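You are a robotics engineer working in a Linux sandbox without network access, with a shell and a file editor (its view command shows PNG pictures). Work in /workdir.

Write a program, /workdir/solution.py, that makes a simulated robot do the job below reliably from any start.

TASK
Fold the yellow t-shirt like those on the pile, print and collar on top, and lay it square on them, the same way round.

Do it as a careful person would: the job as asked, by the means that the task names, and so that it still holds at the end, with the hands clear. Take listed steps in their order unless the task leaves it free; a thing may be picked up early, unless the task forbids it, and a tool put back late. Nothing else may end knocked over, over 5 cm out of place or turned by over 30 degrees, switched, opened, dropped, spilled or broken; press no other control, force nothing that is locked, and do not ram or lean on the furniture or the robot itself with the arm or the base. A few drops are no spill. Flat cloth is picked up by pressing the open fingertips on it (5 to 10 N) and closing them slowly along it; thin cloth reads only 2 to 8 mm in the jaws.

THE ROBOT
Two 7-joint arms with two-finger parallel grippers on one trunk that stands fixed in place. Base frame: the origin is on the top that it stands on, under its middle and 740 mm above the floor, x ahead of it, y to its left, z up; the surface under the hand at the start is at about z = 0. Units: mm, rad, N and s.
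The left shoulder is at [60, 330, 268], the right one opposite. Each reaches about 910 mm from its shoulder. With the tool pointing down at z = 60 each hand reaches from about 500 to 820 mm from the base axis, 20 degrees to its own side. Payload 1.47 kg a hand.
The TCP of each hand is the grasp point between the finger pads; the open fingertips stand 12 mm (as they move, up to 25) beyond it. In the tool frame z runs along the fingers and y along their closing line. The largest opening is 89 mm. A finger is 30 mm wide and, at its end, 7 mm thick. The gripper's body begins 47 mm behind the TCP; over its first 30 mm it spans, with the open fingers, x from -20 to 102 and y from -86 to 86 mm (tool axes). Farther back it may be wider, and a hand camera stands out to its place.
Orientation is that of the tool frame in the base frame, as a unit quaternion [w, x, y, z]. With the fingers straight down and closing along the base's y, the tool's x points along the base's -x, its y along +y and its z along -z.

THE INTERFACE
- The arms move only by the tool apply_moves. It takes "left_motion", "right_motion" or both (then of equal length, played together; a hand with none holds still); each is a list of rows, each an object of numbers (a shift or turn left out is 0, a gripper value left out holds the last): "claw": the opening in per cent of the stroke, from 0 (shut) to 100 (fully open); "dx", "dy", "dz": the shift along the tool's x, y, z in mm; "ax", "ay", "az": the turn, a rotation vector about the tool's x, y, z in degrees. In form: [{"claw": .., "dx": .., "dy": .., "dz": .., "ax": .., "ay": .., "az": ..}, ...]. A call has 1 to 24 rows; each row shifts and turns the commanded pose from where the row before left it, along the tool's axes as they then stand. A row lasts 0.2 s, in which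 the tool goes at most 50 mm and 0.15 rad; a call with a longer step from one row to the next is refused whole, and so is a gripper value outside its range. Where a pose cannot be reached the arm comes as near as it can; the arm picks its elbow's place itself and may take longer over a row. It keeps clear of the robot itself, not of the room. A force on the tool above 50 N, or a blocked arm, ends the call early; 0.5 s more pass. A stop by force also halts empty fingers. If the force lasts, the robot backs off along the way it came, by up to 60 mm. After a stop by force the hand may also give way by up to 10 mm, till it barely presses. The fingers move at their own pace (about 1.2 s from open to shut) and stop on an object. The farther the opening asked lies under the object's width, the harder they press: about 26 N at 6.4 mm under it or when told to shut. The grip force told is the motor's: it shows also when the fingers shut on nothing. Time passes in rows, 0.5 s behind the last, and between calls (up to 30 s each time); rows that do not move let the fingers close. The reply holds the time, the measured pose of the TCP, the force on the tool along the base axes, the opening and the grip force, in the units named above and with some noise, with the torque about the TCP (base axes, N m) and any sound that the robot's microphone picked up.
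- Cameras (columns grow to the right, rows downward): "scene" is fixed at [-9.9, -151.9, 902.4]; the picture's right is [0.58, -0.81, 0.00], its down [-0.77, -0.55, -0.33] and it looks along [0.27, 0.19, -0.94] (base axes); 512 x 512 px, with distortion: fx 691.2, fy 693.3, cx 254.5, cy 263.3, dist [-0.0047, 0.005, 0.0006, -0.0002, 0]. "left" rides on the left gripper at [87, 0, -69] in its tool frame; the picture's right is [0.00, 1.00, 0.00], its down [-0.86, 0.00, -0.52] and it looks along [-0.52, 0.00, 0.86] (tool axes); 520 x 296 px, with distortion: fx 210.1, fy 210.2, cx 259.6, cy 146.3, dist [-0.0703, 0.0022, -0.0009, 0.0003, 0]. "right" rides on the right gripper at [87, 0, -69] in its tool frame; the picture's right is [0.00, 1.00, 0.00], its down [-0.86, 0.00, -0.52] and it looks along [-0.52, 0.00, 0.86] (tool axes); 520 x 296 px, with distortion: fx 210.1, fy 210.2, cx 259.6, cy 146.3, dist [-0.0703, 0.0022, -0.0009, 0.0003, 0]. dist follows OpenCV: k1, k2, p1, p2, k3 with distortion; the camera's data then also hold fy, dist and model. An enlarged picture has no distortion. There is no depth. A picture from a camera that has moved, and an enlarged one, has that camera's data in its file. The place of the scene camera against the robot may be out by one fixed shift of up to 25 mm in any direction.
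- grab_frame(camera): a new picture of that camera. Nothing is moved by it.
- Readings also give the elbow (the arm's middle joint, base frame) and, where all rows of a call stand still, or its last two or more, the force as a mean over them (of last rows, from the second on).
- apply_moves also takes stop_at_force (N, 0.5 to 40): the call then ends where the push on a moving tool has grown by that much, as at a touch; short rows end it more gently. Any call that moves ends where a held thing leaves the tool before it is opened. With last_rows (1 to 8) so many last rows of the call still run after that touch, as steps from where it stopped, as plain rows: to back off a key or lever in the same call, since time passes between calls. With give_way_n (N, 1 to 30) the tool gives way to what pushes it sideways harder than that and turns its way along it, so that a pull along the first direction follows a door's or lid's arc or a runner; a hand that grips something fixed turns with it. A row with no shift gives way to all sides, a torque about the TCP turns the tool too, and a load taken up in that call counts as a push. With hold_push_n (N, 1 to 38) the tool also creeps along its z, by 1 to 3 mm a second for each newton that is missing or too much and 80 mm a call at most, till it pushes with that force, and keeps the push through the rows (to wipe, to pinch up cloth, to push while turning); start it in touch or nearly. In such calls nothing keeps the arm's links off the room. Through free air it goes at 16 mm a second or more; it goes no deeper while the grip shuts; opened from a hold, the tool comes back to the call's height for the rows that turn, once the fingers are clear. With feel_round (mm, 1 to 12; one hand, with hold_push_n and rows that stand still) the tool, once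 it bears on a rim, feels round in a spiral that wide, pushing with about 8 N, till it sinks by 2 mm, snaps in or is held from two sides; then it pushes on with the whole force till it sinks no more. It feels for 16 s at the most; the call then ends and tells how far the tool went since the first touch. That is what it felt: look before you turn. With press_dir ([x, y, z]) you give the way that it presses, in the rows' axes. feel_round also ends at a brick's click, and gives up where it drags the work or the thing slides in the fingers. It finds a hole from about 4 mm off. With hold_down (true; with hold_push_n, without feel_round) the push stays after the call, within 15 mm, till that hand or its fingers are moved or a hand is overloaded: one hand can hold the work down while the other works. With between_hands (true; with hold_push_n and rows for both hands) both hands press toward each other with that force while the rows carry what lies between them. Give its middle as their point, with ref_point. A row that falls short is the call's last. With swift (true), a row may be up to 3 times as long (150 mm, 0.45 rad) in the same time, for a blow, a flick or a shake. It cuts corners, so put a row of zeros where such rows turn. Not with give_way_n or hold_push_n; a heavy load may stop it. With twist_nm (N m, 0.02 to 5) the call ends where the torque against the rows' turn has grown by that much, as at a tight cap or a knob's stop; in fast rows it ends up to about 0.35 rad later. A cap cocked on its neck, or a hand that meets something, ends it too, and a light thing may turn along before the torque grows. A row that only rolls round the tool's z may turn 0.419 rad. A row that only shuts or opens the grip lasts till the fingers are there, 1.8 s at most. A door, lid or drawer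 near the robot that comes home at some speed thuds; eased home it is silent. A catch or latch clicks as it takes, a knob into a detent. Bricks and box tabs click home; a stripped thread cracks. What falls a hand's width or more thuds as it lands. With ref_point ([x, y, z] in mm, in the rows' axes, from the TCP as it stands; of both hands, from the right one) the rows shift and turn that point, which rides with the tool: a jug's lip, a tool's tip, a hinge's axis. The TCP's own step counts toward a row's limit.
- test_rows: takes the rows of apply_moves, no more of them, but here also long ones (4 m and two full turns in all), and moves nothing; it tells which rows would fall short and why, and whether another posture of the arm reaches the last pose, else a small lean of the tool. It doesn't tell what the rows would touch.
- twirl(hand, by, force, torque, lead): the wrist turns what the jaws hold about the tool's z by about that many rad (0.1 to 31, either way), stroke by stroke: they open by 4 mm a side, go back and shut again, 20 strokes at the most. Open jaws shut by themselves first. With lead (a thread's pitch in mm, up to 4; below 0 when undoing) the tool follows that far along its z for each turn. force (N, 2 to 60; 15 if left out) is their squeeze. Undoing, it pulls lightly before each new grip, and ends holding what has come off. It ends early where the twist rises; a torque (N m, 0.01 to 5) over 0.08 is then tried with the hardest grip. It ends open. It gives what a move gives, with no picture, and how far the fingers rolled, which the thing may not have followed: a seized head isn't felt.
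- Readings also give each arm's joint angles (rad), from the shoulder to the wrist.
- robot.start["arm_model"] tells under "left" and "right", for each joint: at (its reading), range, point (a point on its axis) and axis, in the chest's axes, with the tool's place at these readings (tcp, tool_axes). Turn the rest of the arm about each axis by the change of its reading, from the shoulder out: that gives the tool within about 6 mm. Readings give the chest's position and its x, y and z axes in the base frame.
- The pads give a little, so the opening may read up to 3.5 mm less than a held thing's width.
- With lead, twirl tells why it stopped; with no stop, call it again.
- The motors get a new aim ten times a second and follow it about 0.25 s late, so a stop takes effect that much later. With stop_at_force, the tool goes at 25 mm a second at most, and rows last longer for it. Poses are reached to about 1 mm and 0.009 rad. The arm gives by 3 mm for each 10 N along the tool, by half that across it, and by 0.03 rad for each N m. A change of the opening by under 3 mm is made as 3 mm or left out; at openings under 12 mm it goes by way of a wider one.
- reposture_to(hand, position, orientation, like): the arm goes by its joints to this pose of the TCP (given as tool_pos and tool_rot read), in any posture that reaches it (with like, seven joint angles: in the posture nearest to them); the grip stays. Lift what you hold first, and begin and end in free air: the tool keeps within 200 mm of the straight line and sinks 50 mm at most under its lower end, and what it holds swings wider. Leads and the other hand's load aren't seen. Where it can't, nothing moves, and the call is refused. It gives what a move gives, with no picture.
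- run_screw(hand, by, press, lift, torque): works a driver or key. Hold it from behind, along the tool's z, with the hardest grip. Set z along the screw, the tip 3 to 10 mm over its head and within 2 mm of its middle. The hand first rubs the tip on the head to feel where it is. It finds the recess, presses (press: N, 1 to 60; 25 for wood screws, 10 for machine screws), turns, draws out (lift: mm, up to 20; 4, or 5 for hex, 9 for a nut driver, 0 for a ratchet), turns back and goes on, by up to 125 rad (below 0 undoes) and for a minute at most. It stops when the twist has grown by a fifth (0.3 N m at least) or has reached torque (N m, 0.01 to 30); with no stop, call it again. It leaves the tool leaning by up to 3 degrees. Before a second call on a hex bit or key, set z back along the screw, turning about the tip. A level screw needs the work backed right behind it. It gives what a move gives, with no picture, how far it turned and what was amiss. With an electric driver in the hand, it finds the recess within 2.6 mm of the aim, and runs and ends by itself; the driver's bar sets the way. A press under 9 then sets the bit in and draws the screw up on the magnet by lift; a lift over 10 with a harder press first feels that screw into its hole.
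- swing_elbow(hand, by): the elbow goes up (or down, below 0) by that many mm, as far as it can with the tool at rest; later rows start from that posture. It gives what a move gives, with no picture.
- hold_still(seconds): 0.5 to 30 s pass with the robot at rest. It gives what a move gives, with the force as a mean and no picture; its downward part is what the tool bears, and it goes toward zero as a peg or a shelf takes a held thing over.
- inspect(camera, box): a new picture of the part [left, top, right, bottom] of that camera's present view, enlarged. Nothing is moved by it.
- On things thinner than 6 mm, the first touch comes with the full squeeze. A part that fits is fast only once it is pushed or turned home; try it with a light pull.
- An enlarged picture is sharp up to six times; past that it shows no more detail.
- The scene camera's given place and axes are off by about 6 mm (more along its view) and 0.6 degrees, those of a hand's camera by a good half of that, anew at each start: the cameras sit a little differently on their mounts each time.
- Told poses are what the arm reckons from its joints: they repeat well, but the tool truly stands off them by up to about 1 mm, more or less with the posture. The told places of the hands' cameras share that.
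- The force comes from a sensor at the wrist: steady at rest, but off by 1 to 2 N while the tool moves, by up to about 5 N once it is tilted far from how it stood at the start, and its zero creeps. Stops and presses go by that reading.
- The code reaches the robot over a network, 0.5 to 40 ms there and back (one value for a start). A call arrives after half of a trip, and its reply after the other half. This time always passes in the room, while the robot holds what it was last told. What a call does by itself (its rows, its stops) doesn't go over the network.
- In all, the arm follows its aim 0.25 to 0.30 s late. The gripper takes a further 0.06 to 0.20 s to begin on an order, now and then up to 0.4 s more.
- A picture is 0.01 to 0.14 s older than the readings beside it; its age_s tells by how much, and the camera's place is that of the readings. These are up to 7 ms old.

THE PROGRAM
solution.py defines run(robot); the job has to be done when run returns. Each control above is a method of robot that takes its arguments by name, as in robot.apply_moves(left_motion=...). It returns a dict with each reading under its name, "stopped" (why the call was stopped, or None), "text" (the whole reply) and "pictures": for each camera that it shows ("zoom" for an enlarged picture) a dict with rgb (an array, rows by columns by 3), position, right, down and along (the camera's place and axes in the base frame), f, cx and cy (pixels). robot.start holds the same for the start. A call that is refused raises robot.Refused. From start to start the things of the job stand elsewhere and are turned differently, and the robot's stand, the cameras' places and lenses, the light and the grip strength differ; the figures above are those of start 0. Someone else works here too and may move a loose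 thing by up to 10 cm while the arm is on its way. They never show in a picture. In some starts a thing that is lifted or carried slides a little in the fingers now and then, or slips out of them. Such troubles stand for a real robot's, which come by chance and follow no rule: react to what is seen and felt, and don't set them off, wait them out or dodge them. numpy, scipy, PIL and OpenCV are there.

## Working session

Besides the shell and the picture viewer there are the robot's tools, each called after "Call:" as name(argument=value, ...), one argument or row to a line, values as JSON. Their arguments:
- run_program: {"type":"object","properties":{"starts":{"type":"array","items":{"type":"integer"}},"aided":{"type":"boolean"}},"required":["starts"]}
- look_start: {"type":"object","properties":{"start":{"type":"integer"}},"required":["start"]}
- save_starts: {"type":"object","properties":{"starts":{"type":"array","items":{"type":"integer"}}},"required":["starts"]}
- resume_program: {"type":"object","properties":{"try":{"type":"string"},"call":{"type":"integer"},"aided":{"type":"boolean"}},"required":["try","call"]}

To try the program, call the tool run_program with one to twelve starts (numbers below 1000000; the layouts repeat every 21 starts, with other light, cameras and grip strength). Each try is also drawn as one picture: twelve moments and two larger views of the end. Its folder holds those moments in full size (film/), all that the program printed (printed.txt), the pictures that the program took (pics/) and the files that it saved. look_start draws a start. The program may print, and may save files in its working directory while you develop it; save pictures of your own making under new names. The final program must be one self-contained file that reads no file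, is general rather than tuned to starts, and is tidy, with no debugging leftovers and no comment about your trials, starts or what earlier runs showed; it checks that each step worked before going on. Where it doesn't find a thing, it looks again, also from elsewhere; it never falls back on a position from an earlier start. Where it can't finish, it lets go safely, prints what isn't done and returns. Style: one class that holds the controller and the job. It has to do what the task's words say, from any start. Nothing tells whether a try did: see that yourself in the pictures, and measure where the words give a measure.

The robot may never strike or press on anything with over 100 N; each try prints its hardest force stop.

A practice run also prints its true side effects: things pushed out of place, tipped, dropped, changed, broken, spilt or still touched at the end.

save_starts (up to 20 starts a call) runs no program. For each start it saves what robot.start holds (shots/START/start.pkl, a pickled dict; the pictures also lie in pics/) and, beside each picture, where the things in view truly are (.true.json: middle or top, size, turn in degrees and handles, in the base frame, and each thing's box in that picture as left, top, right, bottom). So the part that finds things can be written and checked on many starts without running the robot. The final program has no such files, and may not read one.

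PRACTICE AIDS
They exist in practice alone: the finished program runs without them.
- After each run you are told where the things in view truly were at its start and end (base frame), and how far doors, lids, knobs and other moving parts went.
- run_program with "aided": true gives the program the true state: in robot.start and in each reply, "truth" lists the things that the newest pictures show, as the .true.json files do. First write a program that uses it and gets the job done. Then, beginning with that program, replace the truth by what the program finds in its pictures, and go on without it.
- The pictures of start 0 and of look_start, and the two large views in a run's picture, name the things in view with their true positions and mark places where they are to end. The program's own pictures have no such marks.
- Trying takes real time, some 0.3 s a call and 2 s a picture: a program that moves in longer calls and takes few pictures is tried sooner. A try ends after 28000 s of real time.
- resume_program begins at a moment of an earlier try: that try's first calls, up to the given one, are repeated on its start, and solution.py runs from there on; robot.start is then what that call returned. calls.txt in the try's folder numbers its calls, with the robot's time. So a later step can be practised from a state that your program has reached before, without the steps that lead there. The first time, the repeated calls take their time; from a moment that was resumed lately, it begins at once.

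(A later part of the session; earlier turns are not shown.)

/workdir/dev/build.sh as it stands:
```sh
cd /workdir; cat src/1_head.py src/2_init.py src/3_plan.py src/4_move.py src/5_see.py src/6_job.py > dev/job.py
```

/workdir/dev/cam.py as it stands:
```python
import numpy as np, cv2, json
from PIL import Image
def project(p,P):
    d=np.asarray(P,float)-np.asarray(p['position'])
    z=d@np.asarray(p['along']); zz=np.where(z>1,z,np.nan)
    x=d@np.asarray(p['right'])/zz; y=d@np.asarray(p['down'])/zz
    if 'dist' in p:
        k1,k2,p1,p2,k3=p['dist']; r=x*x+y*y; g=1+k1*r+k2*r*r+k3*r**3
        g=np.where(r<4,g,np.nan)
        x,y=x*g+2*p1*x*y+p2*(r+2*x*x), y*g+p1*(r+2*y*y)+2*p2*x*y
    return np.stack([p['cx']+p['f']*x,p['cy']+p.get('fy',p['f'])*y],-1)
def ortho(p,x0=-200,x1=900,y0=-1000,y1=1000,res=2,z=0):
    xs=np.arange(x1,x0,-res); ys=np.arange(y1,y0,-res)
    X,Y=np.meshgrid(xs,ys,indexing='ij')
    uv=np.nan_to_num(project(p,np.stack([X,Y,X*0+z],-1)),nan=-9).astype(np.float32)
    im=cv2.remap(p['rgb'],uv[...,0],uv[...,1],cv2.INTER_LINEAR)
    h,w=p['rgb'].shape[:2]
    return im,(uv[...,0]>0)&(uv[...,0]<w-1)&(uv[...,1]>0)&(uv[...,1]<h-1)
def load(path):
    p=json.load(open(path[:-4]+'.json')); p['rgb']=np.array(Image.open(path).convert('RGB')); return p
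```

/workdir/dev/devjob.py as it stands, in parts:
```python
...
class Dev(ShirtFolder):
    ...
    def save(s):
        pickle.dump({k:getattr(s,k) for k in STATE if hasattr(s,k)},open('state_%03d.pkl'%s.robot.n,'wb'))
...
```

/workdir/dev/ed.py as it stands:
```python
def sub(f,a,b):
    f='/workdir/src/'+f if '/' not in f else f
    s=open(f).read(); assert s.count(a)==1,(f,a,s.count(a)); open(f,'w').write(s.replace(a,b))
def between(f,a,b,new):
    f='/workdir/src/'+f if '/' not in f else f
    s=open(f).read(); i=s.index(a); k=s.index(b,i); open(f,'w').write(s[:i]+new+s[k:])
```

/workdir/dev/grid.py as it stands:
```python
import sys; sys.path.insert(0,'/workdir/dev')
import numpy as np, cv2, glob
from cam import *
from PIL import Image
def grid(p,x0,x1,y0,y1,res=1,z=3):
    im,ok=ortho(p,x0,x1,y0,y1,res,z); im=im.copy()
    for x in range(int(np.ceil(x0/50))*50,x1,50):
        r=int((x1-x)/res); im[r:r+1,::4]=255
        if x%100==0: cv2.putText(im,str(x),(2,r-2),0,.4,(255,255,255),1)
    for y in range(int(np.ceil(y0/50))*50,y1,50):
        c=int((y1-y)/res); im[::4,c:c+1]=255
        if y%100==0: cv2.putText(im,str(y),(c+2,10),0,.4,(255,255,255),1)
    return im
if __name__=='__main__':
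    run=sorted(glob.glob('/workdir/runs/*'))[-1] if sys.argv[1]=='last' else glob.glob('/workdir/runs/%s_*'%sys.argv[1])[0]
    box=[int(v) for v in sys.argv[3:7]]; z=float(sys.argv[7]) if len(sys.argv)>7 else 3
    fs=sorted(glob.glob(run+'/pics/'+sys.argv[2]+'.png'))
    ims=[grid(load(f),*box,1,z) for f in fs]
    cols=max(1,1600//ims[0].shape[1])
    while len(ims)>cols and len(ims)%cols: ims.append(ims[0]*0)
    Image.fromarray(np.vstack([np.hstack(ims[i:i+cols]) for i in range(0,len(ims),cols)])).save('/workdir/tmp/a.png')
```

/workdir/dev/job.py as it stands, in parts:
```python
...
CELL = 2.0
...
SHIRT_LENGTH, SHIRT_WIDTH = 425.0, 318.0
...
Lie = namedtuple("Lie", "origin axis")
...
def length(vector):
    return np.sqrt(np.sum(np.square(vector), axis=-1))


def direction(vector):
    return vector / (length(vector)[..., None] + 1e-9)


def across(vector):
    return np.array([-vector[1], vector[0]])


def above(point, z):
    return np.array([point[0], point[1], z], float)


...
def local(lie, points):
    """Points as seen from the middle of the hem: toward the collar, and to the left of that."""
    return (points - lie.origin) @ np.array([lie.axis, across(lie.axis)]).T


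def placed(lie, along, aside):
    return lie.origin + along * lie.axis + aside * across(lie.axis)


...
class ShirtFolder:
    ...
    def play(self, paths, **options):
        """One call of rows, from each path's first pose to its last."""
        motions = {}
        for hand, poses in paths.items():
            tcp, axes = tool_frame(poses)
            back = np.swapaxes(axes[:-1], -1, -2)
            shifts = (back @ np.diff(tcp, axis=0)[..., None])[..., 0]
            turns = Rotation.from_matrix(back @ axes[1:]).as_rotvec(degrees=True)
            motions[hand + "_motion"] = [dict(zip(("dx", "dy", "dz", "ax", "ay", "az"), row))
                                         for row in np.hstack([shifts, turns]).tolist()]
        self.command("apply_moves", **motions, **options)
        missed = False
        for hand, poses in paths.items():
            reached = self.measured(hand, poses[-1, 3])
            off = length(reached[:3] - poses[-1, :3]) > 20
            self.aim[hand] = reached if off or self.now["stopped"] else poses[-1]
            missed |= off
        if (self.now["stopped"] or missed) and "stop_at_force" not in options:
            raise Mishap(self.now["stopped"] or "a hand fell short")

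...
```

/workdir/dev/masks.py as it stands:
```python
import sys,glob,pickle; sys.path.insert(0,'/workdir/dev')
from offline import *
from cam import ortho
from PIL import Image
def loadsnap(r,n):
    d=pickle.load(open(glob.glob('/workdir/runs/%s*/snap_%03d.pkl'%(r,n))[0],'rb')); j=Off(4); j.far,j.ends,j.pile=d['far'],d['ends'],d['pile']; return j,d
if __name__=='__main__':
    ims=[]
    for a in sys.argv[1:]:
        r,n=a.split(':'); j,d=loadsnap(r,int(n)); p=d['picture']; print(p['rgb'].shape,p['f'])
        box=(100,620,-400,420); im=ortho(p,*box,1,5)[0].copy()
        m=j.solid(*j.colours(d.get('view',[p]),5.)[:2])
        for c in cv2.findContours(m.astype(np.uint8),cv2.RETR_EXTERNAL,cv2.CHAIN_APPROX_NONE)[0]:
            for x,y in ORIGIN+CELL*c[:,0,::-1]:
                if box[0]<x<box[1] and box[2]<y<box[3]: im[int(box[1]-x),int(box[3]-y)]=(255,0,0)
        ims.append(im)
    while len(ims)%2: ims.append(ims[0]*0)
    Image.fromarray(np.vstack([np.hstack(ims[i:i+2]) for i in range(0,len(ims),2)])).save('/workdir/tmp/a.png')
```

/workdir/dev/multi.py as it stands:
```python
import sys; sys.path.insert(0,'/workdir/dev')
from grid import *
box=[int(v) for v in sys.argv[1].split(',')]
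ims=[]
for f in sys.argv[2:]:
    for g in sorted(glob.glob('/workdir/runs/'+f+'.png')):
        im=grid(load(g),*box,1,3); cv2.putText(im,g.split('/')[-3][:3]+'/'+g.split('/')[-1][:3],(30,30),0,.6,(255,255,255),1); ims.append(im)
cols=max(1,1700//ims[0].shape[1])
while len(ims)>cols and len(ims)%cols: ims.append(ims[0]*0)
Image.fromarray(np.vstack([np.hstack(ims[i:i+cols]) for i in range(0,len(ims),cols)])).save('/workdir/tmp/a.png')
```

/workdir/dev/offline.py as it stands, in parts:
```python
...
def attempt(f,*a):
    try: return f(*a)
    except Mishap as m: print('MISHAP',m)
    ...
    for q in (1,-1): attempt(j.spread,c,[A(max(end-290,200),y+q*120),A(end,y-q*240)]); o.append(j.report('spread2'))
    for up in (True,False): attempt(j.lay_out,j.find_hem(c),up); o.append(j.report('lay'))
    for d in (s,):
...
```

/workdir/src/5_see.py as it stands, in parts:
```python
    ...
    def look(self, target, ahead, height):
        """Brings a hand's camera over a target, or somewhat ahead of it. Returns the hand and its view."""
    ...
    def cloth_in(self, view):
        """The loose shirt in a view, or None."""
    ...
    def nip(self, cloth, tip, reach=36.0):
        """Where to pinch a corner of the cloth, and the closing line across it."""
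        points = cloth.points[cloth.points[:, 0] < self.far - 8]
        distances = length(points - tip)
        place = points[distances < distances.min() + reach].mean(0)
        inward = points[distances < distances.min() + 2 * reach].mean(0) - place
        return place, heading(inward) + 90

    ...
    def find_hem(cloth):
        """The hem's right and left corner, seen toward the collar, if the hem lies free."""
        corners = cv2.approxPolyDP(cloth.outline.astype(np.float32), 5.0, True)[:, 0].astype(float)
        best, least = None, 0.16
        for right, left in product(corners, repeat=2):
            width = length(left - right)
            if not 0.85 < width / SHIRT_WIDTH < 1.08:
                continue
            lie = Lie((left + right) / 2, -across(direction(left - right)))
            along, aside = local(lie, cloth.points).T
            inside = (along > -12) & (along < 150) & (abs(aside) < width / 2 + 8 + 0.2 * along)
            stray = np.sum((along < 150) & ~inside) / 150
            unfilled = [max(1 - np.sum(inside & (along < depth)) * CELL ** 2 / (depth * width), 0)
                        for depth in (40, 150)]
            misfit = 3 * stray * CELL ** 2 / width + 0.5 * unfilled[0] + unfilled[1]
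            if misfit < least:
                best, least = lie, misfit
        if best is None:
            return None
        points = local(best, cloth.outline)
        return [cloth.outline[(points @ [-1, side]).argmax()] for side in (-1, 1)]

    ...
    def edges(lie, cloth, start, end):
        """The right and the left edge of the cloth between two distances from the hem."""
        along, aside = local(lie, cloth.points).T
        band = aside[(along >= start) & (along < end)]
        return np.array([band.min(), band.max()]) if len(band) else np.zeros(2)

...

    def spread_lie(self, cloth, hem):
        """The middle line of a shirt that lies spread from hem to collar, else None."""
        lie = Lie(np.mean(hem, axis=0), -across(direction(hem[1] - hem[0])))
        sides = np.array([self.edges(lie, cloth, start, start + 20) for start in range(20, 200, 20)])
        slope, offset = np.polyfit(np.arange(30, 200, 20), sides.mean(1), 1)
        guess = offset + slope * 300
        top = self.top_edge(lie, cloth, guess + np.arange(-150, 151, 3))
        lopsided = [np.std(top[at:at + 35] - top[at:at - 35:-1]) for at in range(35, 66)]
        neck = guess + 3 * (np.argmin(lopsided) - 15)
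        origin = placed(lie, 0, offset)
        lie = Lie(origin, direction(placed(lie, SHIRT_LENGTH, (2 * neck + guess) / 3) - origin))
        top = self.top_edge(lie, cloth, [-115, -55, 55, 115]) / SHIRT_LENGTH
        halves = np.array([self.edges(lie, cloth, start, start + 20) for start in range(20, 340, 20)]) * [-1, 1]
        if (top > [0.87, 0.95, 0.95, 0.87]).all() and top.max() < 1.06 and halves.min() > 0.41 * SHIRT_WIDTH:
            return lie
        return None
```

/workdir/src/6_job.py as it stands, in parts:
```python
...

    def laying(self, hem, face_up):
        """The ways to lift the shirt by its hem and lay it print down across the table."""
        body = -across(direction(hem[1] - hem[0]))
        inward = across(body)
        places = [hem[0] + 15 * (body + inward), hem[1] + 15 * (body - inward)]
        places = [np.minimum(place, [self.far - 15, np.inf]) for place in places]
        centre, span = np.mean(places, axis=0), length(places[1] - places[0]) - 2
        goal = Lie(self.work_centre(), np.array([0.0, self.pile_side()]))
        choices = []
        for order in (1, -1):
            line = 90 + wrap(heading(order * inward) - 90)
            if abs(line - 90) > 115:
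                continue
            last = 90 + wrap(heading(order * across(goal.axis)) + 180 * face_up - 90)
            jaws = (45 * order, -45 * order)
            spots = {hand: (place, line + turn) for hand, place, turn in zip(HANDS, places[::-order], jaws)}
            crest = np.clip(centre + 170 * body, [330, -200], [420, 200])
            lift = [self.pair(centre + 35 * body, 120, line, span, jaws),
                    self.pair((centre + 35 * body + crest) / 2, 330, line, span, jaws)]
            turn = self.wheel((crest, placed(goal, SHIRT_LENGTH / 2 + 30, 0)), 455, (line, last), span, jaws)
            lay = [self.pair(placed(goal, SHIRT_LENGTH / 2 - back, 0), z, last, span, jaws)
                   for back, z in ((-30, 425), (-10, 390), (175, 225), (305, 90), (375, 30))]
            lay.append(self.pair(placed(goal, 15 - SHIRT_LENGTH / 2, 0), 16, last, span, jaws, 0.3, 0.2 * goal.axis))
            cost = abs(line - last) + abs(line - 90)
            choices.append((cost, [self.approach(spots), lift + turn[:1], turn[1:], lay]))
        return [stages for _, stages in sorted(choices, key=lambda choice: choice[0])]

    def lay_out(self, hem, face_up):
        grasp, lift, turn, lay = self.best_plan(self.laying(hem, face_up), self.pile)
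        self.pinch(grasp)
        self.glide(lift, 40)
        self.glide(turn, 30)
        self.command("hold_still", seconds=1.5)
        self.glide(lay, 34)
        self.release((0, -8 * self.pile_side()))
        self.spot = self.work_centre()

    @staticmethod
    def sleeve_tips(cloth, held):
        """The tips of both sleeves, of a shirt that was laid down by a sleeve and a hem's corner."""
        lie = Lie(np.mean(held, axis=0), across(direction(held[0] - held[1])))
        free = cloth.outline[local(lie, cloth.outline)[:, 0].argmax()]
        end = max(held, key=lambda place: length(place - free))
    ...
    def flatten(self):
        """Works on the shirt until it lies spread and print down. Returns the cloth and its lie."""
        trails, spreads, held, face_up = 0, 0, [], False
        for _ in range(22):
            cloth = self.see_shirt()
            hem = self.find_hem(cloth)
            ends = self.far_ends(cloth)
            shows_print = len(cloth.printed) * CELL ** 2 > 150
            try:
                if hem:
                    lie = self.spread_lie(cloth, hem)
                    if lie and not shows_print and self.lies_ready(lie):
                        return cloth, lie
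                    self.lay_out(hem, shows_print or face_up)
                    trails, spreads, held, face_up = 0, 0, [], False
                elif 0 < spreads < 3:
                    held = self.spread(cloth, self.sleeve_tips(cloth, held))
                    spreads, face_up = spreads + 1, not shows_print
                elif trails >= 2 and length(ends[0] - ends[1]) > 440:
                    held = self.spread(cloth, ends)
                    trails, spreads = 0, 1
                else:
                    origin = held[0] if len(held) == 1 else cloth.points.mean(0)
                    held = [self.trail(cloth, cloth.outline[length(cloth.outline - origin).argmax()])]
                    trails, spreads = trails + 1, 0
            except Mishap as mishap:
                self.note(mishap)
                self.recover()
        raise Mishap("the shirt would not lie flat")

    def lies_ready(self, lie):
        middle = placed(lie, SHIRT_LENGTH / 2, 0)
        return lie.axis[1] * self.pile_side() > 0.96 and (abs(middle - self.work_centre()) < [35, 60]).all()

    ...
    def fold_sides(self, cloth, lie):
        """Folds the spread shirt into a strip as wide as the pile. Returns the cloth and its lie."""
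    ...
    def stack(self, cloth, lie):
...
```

```bash
cd /workdir; python3 - <<'EOF'
import sys; sys.path.insert(0,'dev')
from ed import *
S='5_see.py'; J='6_job.py'
between(S,"    @staticmethod\n    def find_hem(","    @staticmethod\n    def edges(",'''    def find_hem(self, cloth):
        """The hem's right and left corner, seen toward the collar, if the hem lies free."""
        corners = cv2.approxPolyDP(cloth.outline.astype(np.float32), 4.0, True)[:, 0].astype(float)
        best, least = None, 0.16
        for right, left in product(corners, repeat=2):
            if not 0.6 < length(left - right) / SHIRT_WIDTH < 1.08:
                continue
            lie = Lie((left + right) / 2, -across(direction(left - right)))
            along, aside = local(lie, cloth.points).T
            low, high = self.edges(lie, cloth, 30, 60)
            if along.min() < -20 or not 0.86 < (high - low) / SHIRT_WIDTH < 1.08:
                continue
            inside = (along > -6) & (abs(aside - (low + high) / 2) < (high - low) / 2 + 4 + 0.15 * along)
            stray = np.sum((along < 150) & ~inside) / 150
            unfilled = [max(1 - np.sum(inside & (along > 0) & (along < depth)) * CELL ** 2 / (depth * (high - low)), 0)
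                        for depth in (40, 150)]
            misfit = 3 * stray * CELL ** 2 / (high - low) + 0.5 * unfilled[0] + unfilled[1] + np.mean(along < -3)
            if misfit < least:
                best, least = [placed(lie, 0, low), placed(lie, 0, high)], misfit
        return best

''')
sub(J,'''    def laying(self, hem, face_up):''','''    def laying(self, cloth, hem, face_up):''')
sub(J,'''        places = [hem[0] + 15 * (body + inward), hem[1] + 15 * (body - inward)]
        places = [np.minimum(place, [self.far - 15, np.inf]) for place in places]
''','''        places = [self.nip(cloth, corner, 33)[0] for corner in hem]
''')
sub(J,"def lay_out(self, hem, face_up)","def lay_out(self, cloth, hem, face_up)")
sub(J,"self.laying(hem, face_up)","self.laying(cloth, hem, face_up)")
sub(J,'''                    self.lay_out(hem, shows_print or face_up)
''','''                    if shows_print:
                        base = self.hem_lie(hem)
                        face_up = local(base, cloth.printed)[:, 0].mean() < local(base, cloth.points)[:, 0].max() - 40
                    self.lay_out(cloth, hem, face_up)
''')
sub(S,'''    def spread_lie(self, cloth, hem):''','''    @staticmethod
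    def hem_lie(hem):
        return Lie(np.mean(hem, axis=0), -across(direction(hem[1] - hem[0])))

    def spread_lie(self, cloth, hem):''')
sub(S,'''        lie = Lie(np.mean(hem, axis=0), -across(direction(hem[1] - hem[0])))
        sides''','''        lie = self.hem_lie(hem)
        sides''')
sub(S,'''            lie = Lie((left + right) / 2, -across(direction(left - right)))''','''            lie = self.hem_lie([right, left])''')
sub(J,"body = -across(direction(hem[1] - hem[0]))","body = self.hem_lie(hem).axis")
s=open('dev/offline.py').read().replace("attempt(j.lay_out,","attempt(j.lay_out,c,"); open('dev/offline.py','w').write(s)
EOF
bash dev/build.sh; cat > dev/shapes.py <<'EOF'
import sys; sys.path.insert(0,'/workdir/dev')
from masks import *
for a in sys.argv[1:]:
  for f in sorted(glob.glob('/workdir/runs/%s*/snap_*.pkl'%a)):
    r=f.split('/')[-2]; n=int(f[-7:-4]); j,d=loadsnap(r+'/.' if 0 else r,n)
    if d['pile'] is None: continue
    t=time.time(); c=j.cloth_in(d.get('view',[d['picture']]))
    if c is None: continue
    h=j.find_hem(c); l=h and j.spread_lie(c,h)
    print(r,n,h and np.round(h).tolist(),l,l and j.lies_ready(l),len(c.printed),f'{time.time()-t:.1f}s')
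EOF
python3 dev/shapes.py 025 026
cat > solution.py <<'EOF'
import sys; sys.path.insert(0,'/workdir/dev')
from devjob import *
def run(robot):
    j=Dev(robot,('026',97))
    cloth,lie=j.flatten()
    cloth,lie=j.fold_sides(cloth,lie)
    j.stack(cloth,lie); j.save()
    j.look(above(j.pile.centre, 80), 0, 470.0)
EOF
```

```text
025_start4 16 None None None 0 0.2s
025_start4 28 None None None 0 0.2s
025_start4 39 None None None 128 0.3s
025_start4 61 None None None 891 0.3s
025_start4 75 [[206.0, -227.0], [202.0, 77.0]] None None 0 0.3s
025_start4 90 [[510.0, -260.0], [217.0, -245.0]] None None 950 0.2s
025_start4 104 None None None 0 0.1s
025_start4 115 None None None 107 0.1s
025_start4 127 None None None 0 0.1s
025_start4 138 None None None 0 0.1s
025_start4 160 None None None 0 0.2s
025_start4 178 [[214.0, -224.0], [214.0, 74.0]] None None 0 0.2s
025_start4 191 [[497.0, -236.0], [199.0, -263.0]] None None 0 0.2s
026_start4 77 [[203.0, -227.0], [198.0, 77.0]] None None 0 0.3s
026_start4 102 [[514.0, -248.0], [208.0, -248.0]] Lie(origin=array([ 359.23, -248.  ]), axis=array([0.04, 1.  ])) True 0 0.3s
```

Call:
resume_program(
  try="026_start4",
  call=97,
  aided=true,
)

```text
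start 4: the program crashed; ended at 278 s after 52 calls; force stops 0; side effects: none; picture: runs/027_start4/film.png
truly, at the start (base frame, mm): yellow t-shirt middle [306.0, -7.0, 26.0], its own corners (two of the hem, then the upper outer ends) [[288.0, -4.0, 1.0], [331.0, -55.0, 1.0], [358.0, -87.0, 5.0], [229.0, 54.0, 1.0]], the middle of its top edge [326.0, -121.0, 1.0], 24% lying open; folded yellow t-shirt middle [351.0, 310.0, 52.0], turned 89.0 degrees; folded yellow t-shirt middle [344.0, 305.0, 31.0], turned 90.0 degrees; folded yellow t-shirt middle [351.0, 314.0, 10.0], turned 88.0 degrees
truly, at the end (base frame, mm): yellow t-shirt middle [351.0, 320.0, 79.0], its own corners (two of the hem, then the upper outer ends) [[270.0, 309.0, 64.0], [261.0, 358.0, 64.0], [363.0, 394.0, 71.0], [406.0, 236.0, 73.0]], the middle of its top edge [258.0, 295.0, 96.0], 22% lying open; folded yellow t-shirt middle [350.0, 317.0, 52.0], turned 91.0 degrees; folded yellow t-shirt middle [342.0, 311.0, 31.0], turned 92.0 degrees; folded yellow t-shirt middle [350.0, 315.0, 10.0], turned 88.0 degrees
Traceback (most recent call last):
  File "solution.py", line 7, in run
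    j.stack(cloth,lie); j.save()
    ~~~~~~~^^^^^^^^^^^
  File "/workdir/dev/devjob.py", line 47, in f
    r=getattr(ShirtFolder,name)(s,*a,**k)
  File "/workdir/dev/job.py", line 1026, in stack
    self.release(22 * unit(self.pile.collar))
    ~~~~~~~~~~~~^^^^^^^^^^^^^^^^^^^^^^^^^^^^^
  File "/workdir/dev/job.py", line 513, in release
    self.glide({hand: self.aim[hand] + np.array([[*away, 35, 0, 0, 0], [*away, 100, 0, 0, 0]]) for hand in hands})
    ~~~~~~~~~~^^^^^^^^^^^^^^^^^^^^^^^^^^^^^^^^^^^^^^^^^^^^^^^^^^^^^^^^^^^^^^^^^^^^^^^^^^^^^^^^^^^^^^^^^^^^^^^^^^^^
  File "/workdir/dev/job.py", line 448, in glide
    self.play({hand: path[done:done + count + 1] for hand, path in paths.items()}, **options)
    ~~~~~~~~~^^^^^^^^^^^^^^^^^^^^^^^^^^^^^^^^^^^^^^^^^^^^^^^^^^^^^^^^^^^^^^^^^^^^^^^^^^^^^^^^
  File "/workdir/dev/job.py", line 417, in play
    raise Mishap(self.now["stopped"] or "a hand fell short")
job.Mishap: stopped in row 1 (left hand): the arm was blocked (forearm on something outside); the commanded pose is now the measured one
```

```bash
cd /workdir; cut -c1-300 runs/027*/log.txt; sed -e 's/apply_moves//; s/_motion//g; s/\[[0-9]*s t=/[/' runs/027*/moves.txt | cut -c1-250 | tail -13; python3 dev/snaps.py 027 res=1 box=100,600,-300,500
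```

```text
[1s t=188 c98] > see_shirt
[12s t=196 c103]   true [[489, -247, 6], [214, -239, 6], [205, 48, 1], [553, 12, 2]] neck [383.0, 160.0, 2.0] 0.87
[12s t=196 c103]   area 129076 print 0
[12s t=196 c103] > fold_side Lie(origin=array([ 358.9, -246.3]), axis=array([0., 1.])) -1 85.0
[12s t=196 c103]   plan 3/0.02
[12s t=196 c103] > pinch 40
[49s t=207 c108]   grip [3.9, 3.6]
[101s t=213 c111] > see_shirt
[111s t=219 c116]   true [[432, -249, 13], [226, -244, 9], [205, 46, 1], [459, 53, 20]] neck [385.0, 160.0, 2.0] 0.65
[111s t=219 c116]   area 95344 print 0
[111s t=219 c116] > fold_side Lie(origin=array([ 358.9, -246.3]), axis=array([0., 1.])) 1 85.0
[111s t=219 c116]   plan 3/0.01
[111s t=219 c116] > pinch 40
[154s t=230 c121]   grip [3.9, 3.6]
[202s t=236 c124] > see_shirt
[215s t=243 c129]   true [[423, -250, 13], [323, -248, 26], [336, 51, 36], [451, 51, 20]] neck [378.0, 160.0, 2.0] 0.47
[215s t=243 c129]   area 66560 print 0
[215s t=243 c129] strip [151. 152. 154. 155. 160. 162. 163. 164. 165. 166. 165. 163. 164. 166. 166. 163. 161. 157.] [11. 11. 10.  9.  8.  8.  8.  8.  7.  6.  6.  5.  5.  3.  5.  6.  7. 10.]
[215s t=243 c129] > stack Lie(origin=array([ 348.8, -251.1]), axis=array([0., 1.]))
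[215s t=243 c129] > check_pile
[218s t=245 c132]   true [[423, -250, 13], [323, -248, 26], [336, 51, 36], [451, 51, 20]] neck [378.0, 160.0, 2.0] 0.47
[218s t=245 c132]   pile Pile(centre=array([348.4, 314.7]), collar=np.float64(-178.78112483024597), length=np.float64(213.2429997946245), width=np.float64(180.18665130724958), top=np.float64(52.74505605671181)) 564 [-782.  698.]
[219s t=245 c132]   plan 16/0.05
[220s t=245 c132]   plan 16/0.05
[220s t=245 c132] > pinch
[249s t=255 c137]   grip [2.4, 2.1]
[255 c137]  {'left': 3, 'right': 3, 'hold_push_n': 7.0} l:[298, 150, 4, -2, 0, 0] F[-0.4, 0.7, 7.2] o2.4 q3=-0.0 e79 r:[425, 146, 5, -2, 24, 0] F[0.0, -2.7, 8.7] o2.1 q3=0.1 e254  
[261 c138]  {'left': 24, 'right': 24} l:[338, 303, 484, -74, 0, 0] F[-0.3, 0.1, -0.3] o2.1 q3=-0.4 e7 r:[375, 173, 482, -80, 24, 0] F[-0.6, 0.0, -0.8] o2.1 q3=-0.0 e153  
[262 c139]  {'left': 4, 'right': 4} l:[287, 382, 477, -89, 0, 0] F[0.2, 0.6, 0.1] o2.1 q3=-0.4 e-30 r:[291, 244, 475, -89, 24, 0] F[-0.7, -0.3, -0.7] o2.1 q3=-0.0 e123  
[267 c140]  {'left': 19, 'right': 19} l:[319, 383, 148, -89, 0, 0] F[0.5, -0.2, 0.2] o2.1 q3=-0.8 e-86 r:[321, 246, 147, -89, 24, 11] F[-0.8, -0.1, -0.4] o2.1 q3=-0.1 e106  
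[269 c141] reposture_to {'hand': 'left'} l:[320, 382, 148, -89, 0, 0] F[0.4, 0.6, 0.3] o2.4 q3=-0.0 e-82 r:[322, 246, 147, -89, 24, 11] F[-0.7, -0.2, -0.5] o2.1 q3=-0.1 e106  
[270 c142]  {'left': 3, 'right': 3} l:[270, 381, 88, -104, -12, 0] F[0.6, 0.2, 0.7] o2.4 q3=-0.3 e-84 r:[271, 245, 88, -74, 12, 12] F[-0.4, -0.1, -0.4] o2.1 q3=-0.1 e106  
[272 c143]  {'left': 3, 'right': 3} l:[270, 381, 88, -104, -12, 0] F[0.1, 0.8, 0.5] o35.1 q3=-0.3 e-84 r:[271, 245, 88, -74, 12, 12] F[-1.0, -0.1, -0.3] o35.1 q3=-0.1 e106  
[273 c144] reposture_to {'hand': 'left'} l:[270, 381, 88, -104, -12, 0] F[0.2, 0.3, 0.4] o35.1 q3=-0.0 e-67 r:[271, 245, 88, -74, 12, 12] F[-1.0, -0.2, -0.5] o35.1 q3=-0.1 e106  
[274 c145]  {'left': 1, 'right': 1} l:[248, 380, 124, -104, -12, 0] F[0.1, 0.4, 0.2] o35.1 q3=-0.0 e-109 r:[249, 244, 123, -74, 12, 12] F[-0.8, 0.1, -0.5] o35.1 q3=-0.1 e95  
[274 c146] reposture_to {'hand': 'left'} l:[248, 380, 124, -104, -12, 0] F[0.2, 0.5, 0.1] o35.1 q3=-0.0 e-109 r:[249, 244, 122, -74, 12, 12] F[-0.6, -0.1, -0.8] o35.1 q3=-0.1 e95  
[275 c147]  {'left': 1, 'right': 1} l:[247, 380, 154, -104, -12, -1] F[0.3, 0.5, 0.1] o35.1 q3=-0.0 e-116 r:[250, 244, 155, -74, 12, 12] F[-0.9, -0.1, -0.5] o35.1 q3=-0.1 e92  ['the left forearm leant on something, up to 37 N', 'hardest press of base
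[276 c148] reposture_to {'hand': 'left'} l:[248, 380, 155, -104, -12, -1] F[0.0, 0.3, -0.1] o35.1 q3=-0.0 e-115 r:[250, 244, 155, -74, 12, 12] F[-0.7, -0.1, -0.4] o35.1 q3=-0.1 e92 stopped (left hand): the arm was blocked (forearm on something outsid
[278 c149]  {'left': 1, 'right': 1} l:[247, 379, 172, -104, -12, -1] F[0.4, 0.6, -0.1] o35.1 q3=0.1 e-105 r:[250, 244, 177, -74, 12, 12] F[-0.7, -0.4, -0.3] o35.1 q3=-0.1 e91 stopped in row 1 (left hand): the arm was blocked (forearm on something out
```

View /workdir/tmp/a.png

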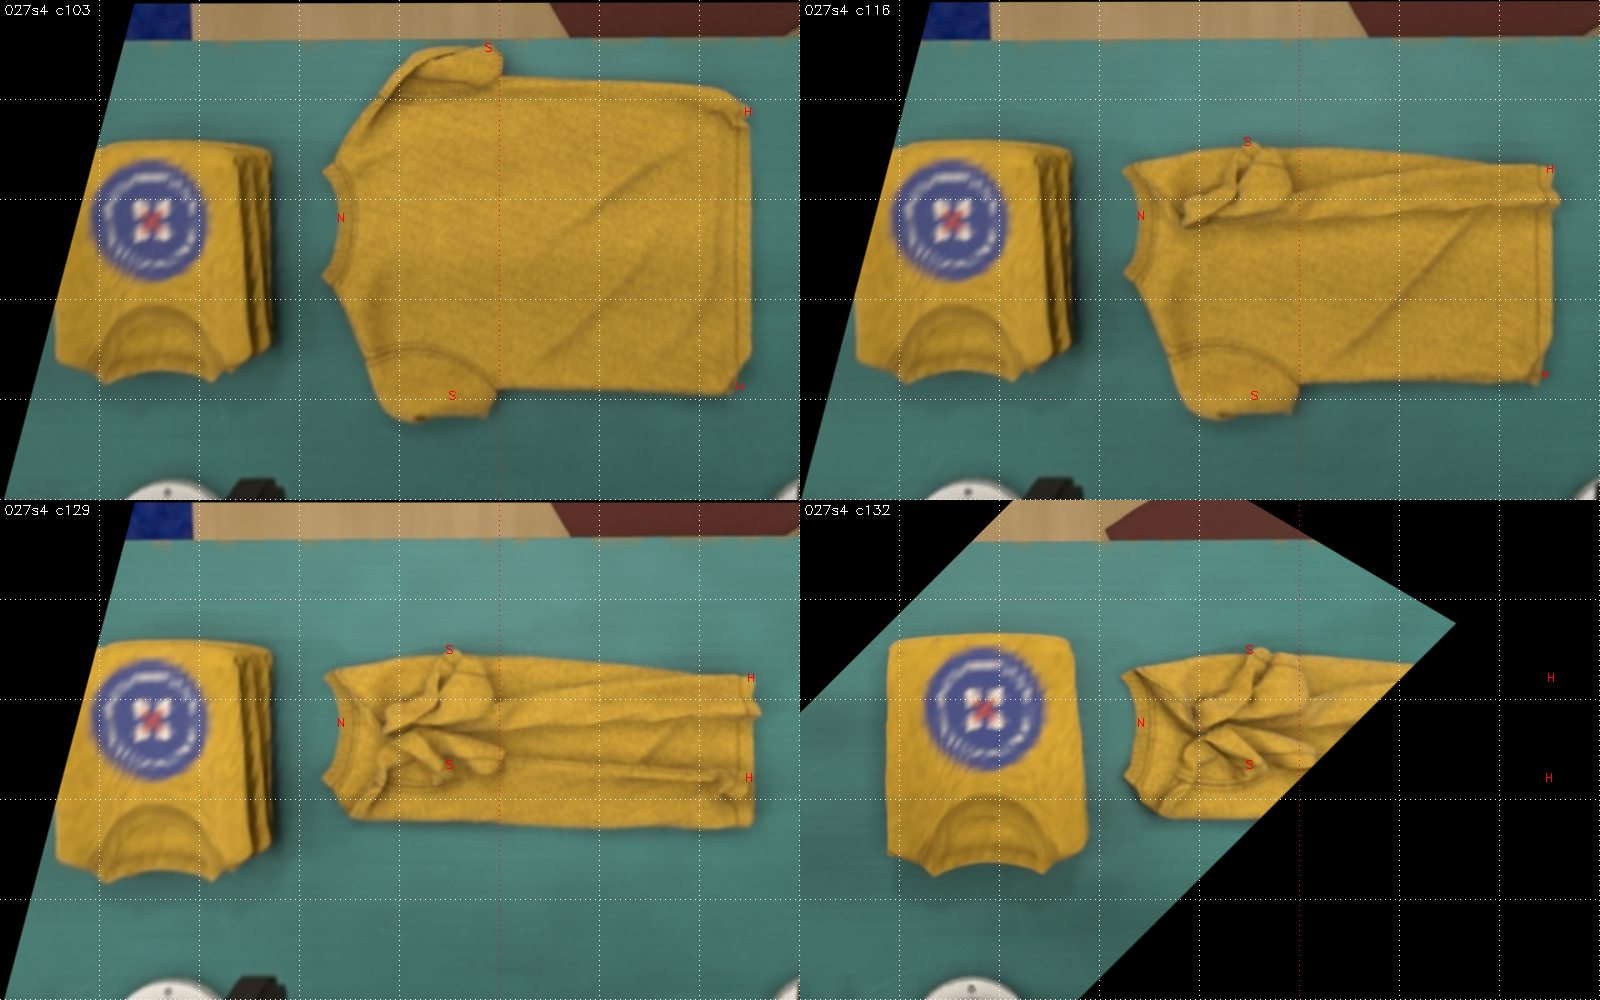

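View /workdir/runs/027_start4/film.png

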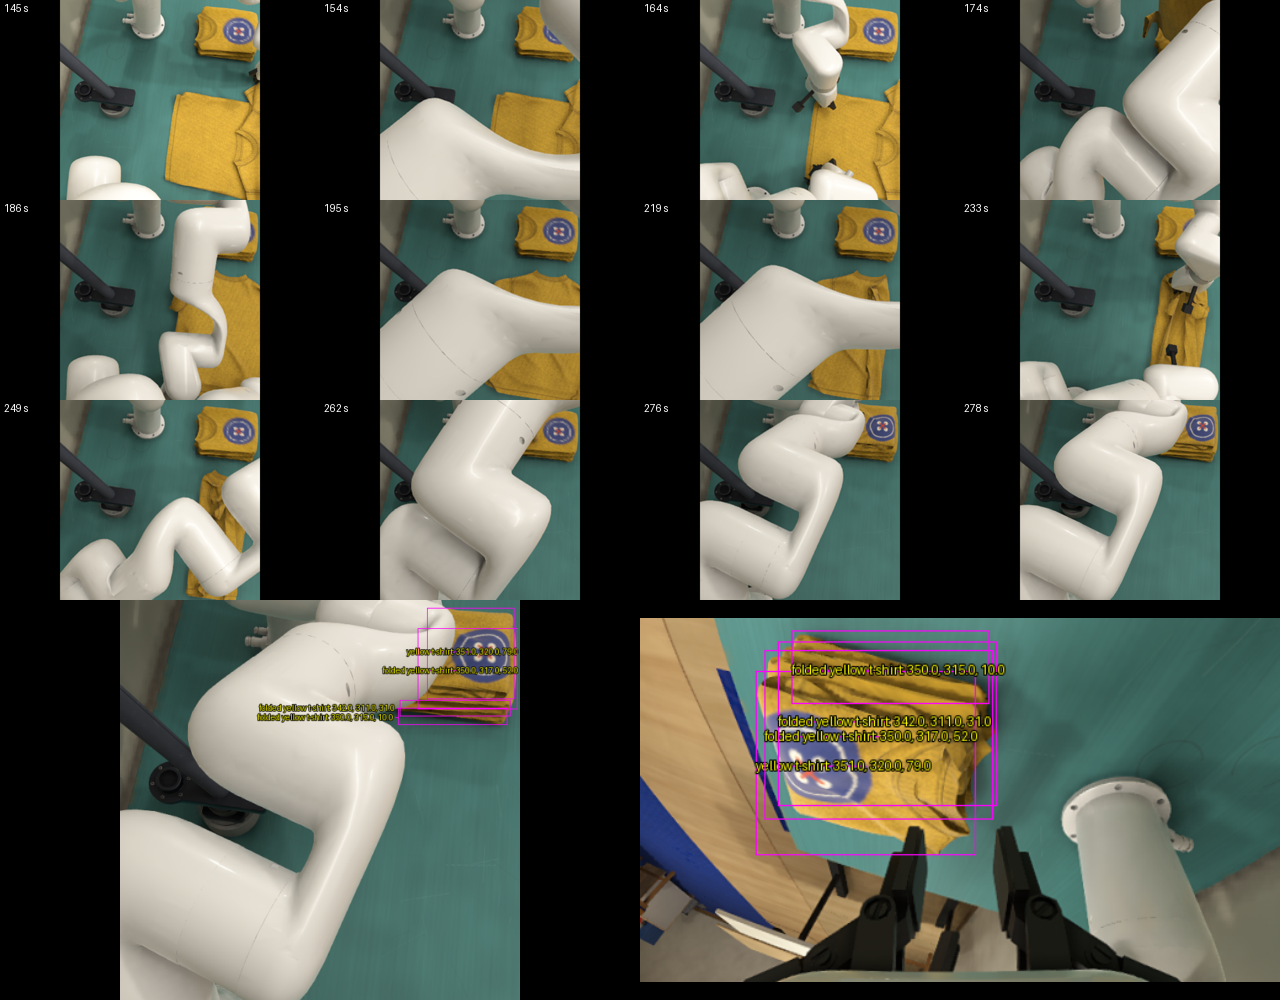

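```bash
cd /workdir; cat runs/022*/solution.py; cat runs/024*/solution.py;  python3 dev/multi.py 100,600,-300,500 '022*/pics/1[23]*zoom' '024*/pics/170*' '017*/pics/130*'
```

```text
import sys; sys.path.insert(0,'/workdir/dev')
from base import *
def look(j,h,x=440,y=-70):
    repost(j,h,P((x,y),490,0,(25,0))); j.move({h+'_claw':100}); return j.zoom(h,[140,80,380,260])
def fold(j,jobs,claw=40,lean=20,zb=24):
    for h,(a,b) in jobs.items(): repost(j,h,P(a,110,0))
    j.pinch({h:P(a,0,0) for h,(a,b) in jobs.items()},claw=claw,via=50,over=9)
    def leg(t,hh,dz,l,e=0,**k):
        o={}
        for h,(a,b) in jobs.items():
            a=A(*a); d=A(*b)-a; L=norm(d); u=d/L
            o[h]=at(a+d*t+u*e,L*hh+dz,0,-u*lean*l)
        return dict(o,step=25,**k)
    j.move(leg(.12,.28,5,.2),leg(.5,.48,8,.6),leg(.87,.22,zb*.6,1),leg(1,0,zb,1),tag='fold')
    j.move(dict(left_claw=35,right_claw=35,rows=3),leg(1,0,zb+35,1,8),leg(1,0,120,0),tag='let go')
def run(robot):
    j=Base(robot)
    fold(j,dict(right=((458,100),(458,-42)),left=((143,84),(143,-13))))
    j.pic('scene')
    fold(j,dict(right=((462,-237),(462,-89)),left=((136,-187),(136,-96))))
    repost(j,'left',P((400,300),300,0))
    p=look(j,'right'); j.corners()
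import sys; sys.path.insert(0,'/workdir/dev')
from base import *
def look(j,h,x=440,y=-70):
    repost(j,h,P((x,y),490,0,(25,0))); j.move({h+'_claw':100}); return j.zoom(h,[140,80,380,260])
def run(robot):
    j=Base(robot)
    def both(x,z,l,y=-74,w=66,st=35): return dict(left=at((x,y+w),z,75,(l,-10)),right=at((x,y-w),z,-75,(l,10)),step=st)
    j.move(dict(left_claw=40,right_claw=40,rows=3),both(205,60,-5),both(215,110,-15,w=80),tag='let go')
    repost(j,'left',P((400,300),300,0))
    look(j,'right',400); j.pic('scene'); j.corners()
```

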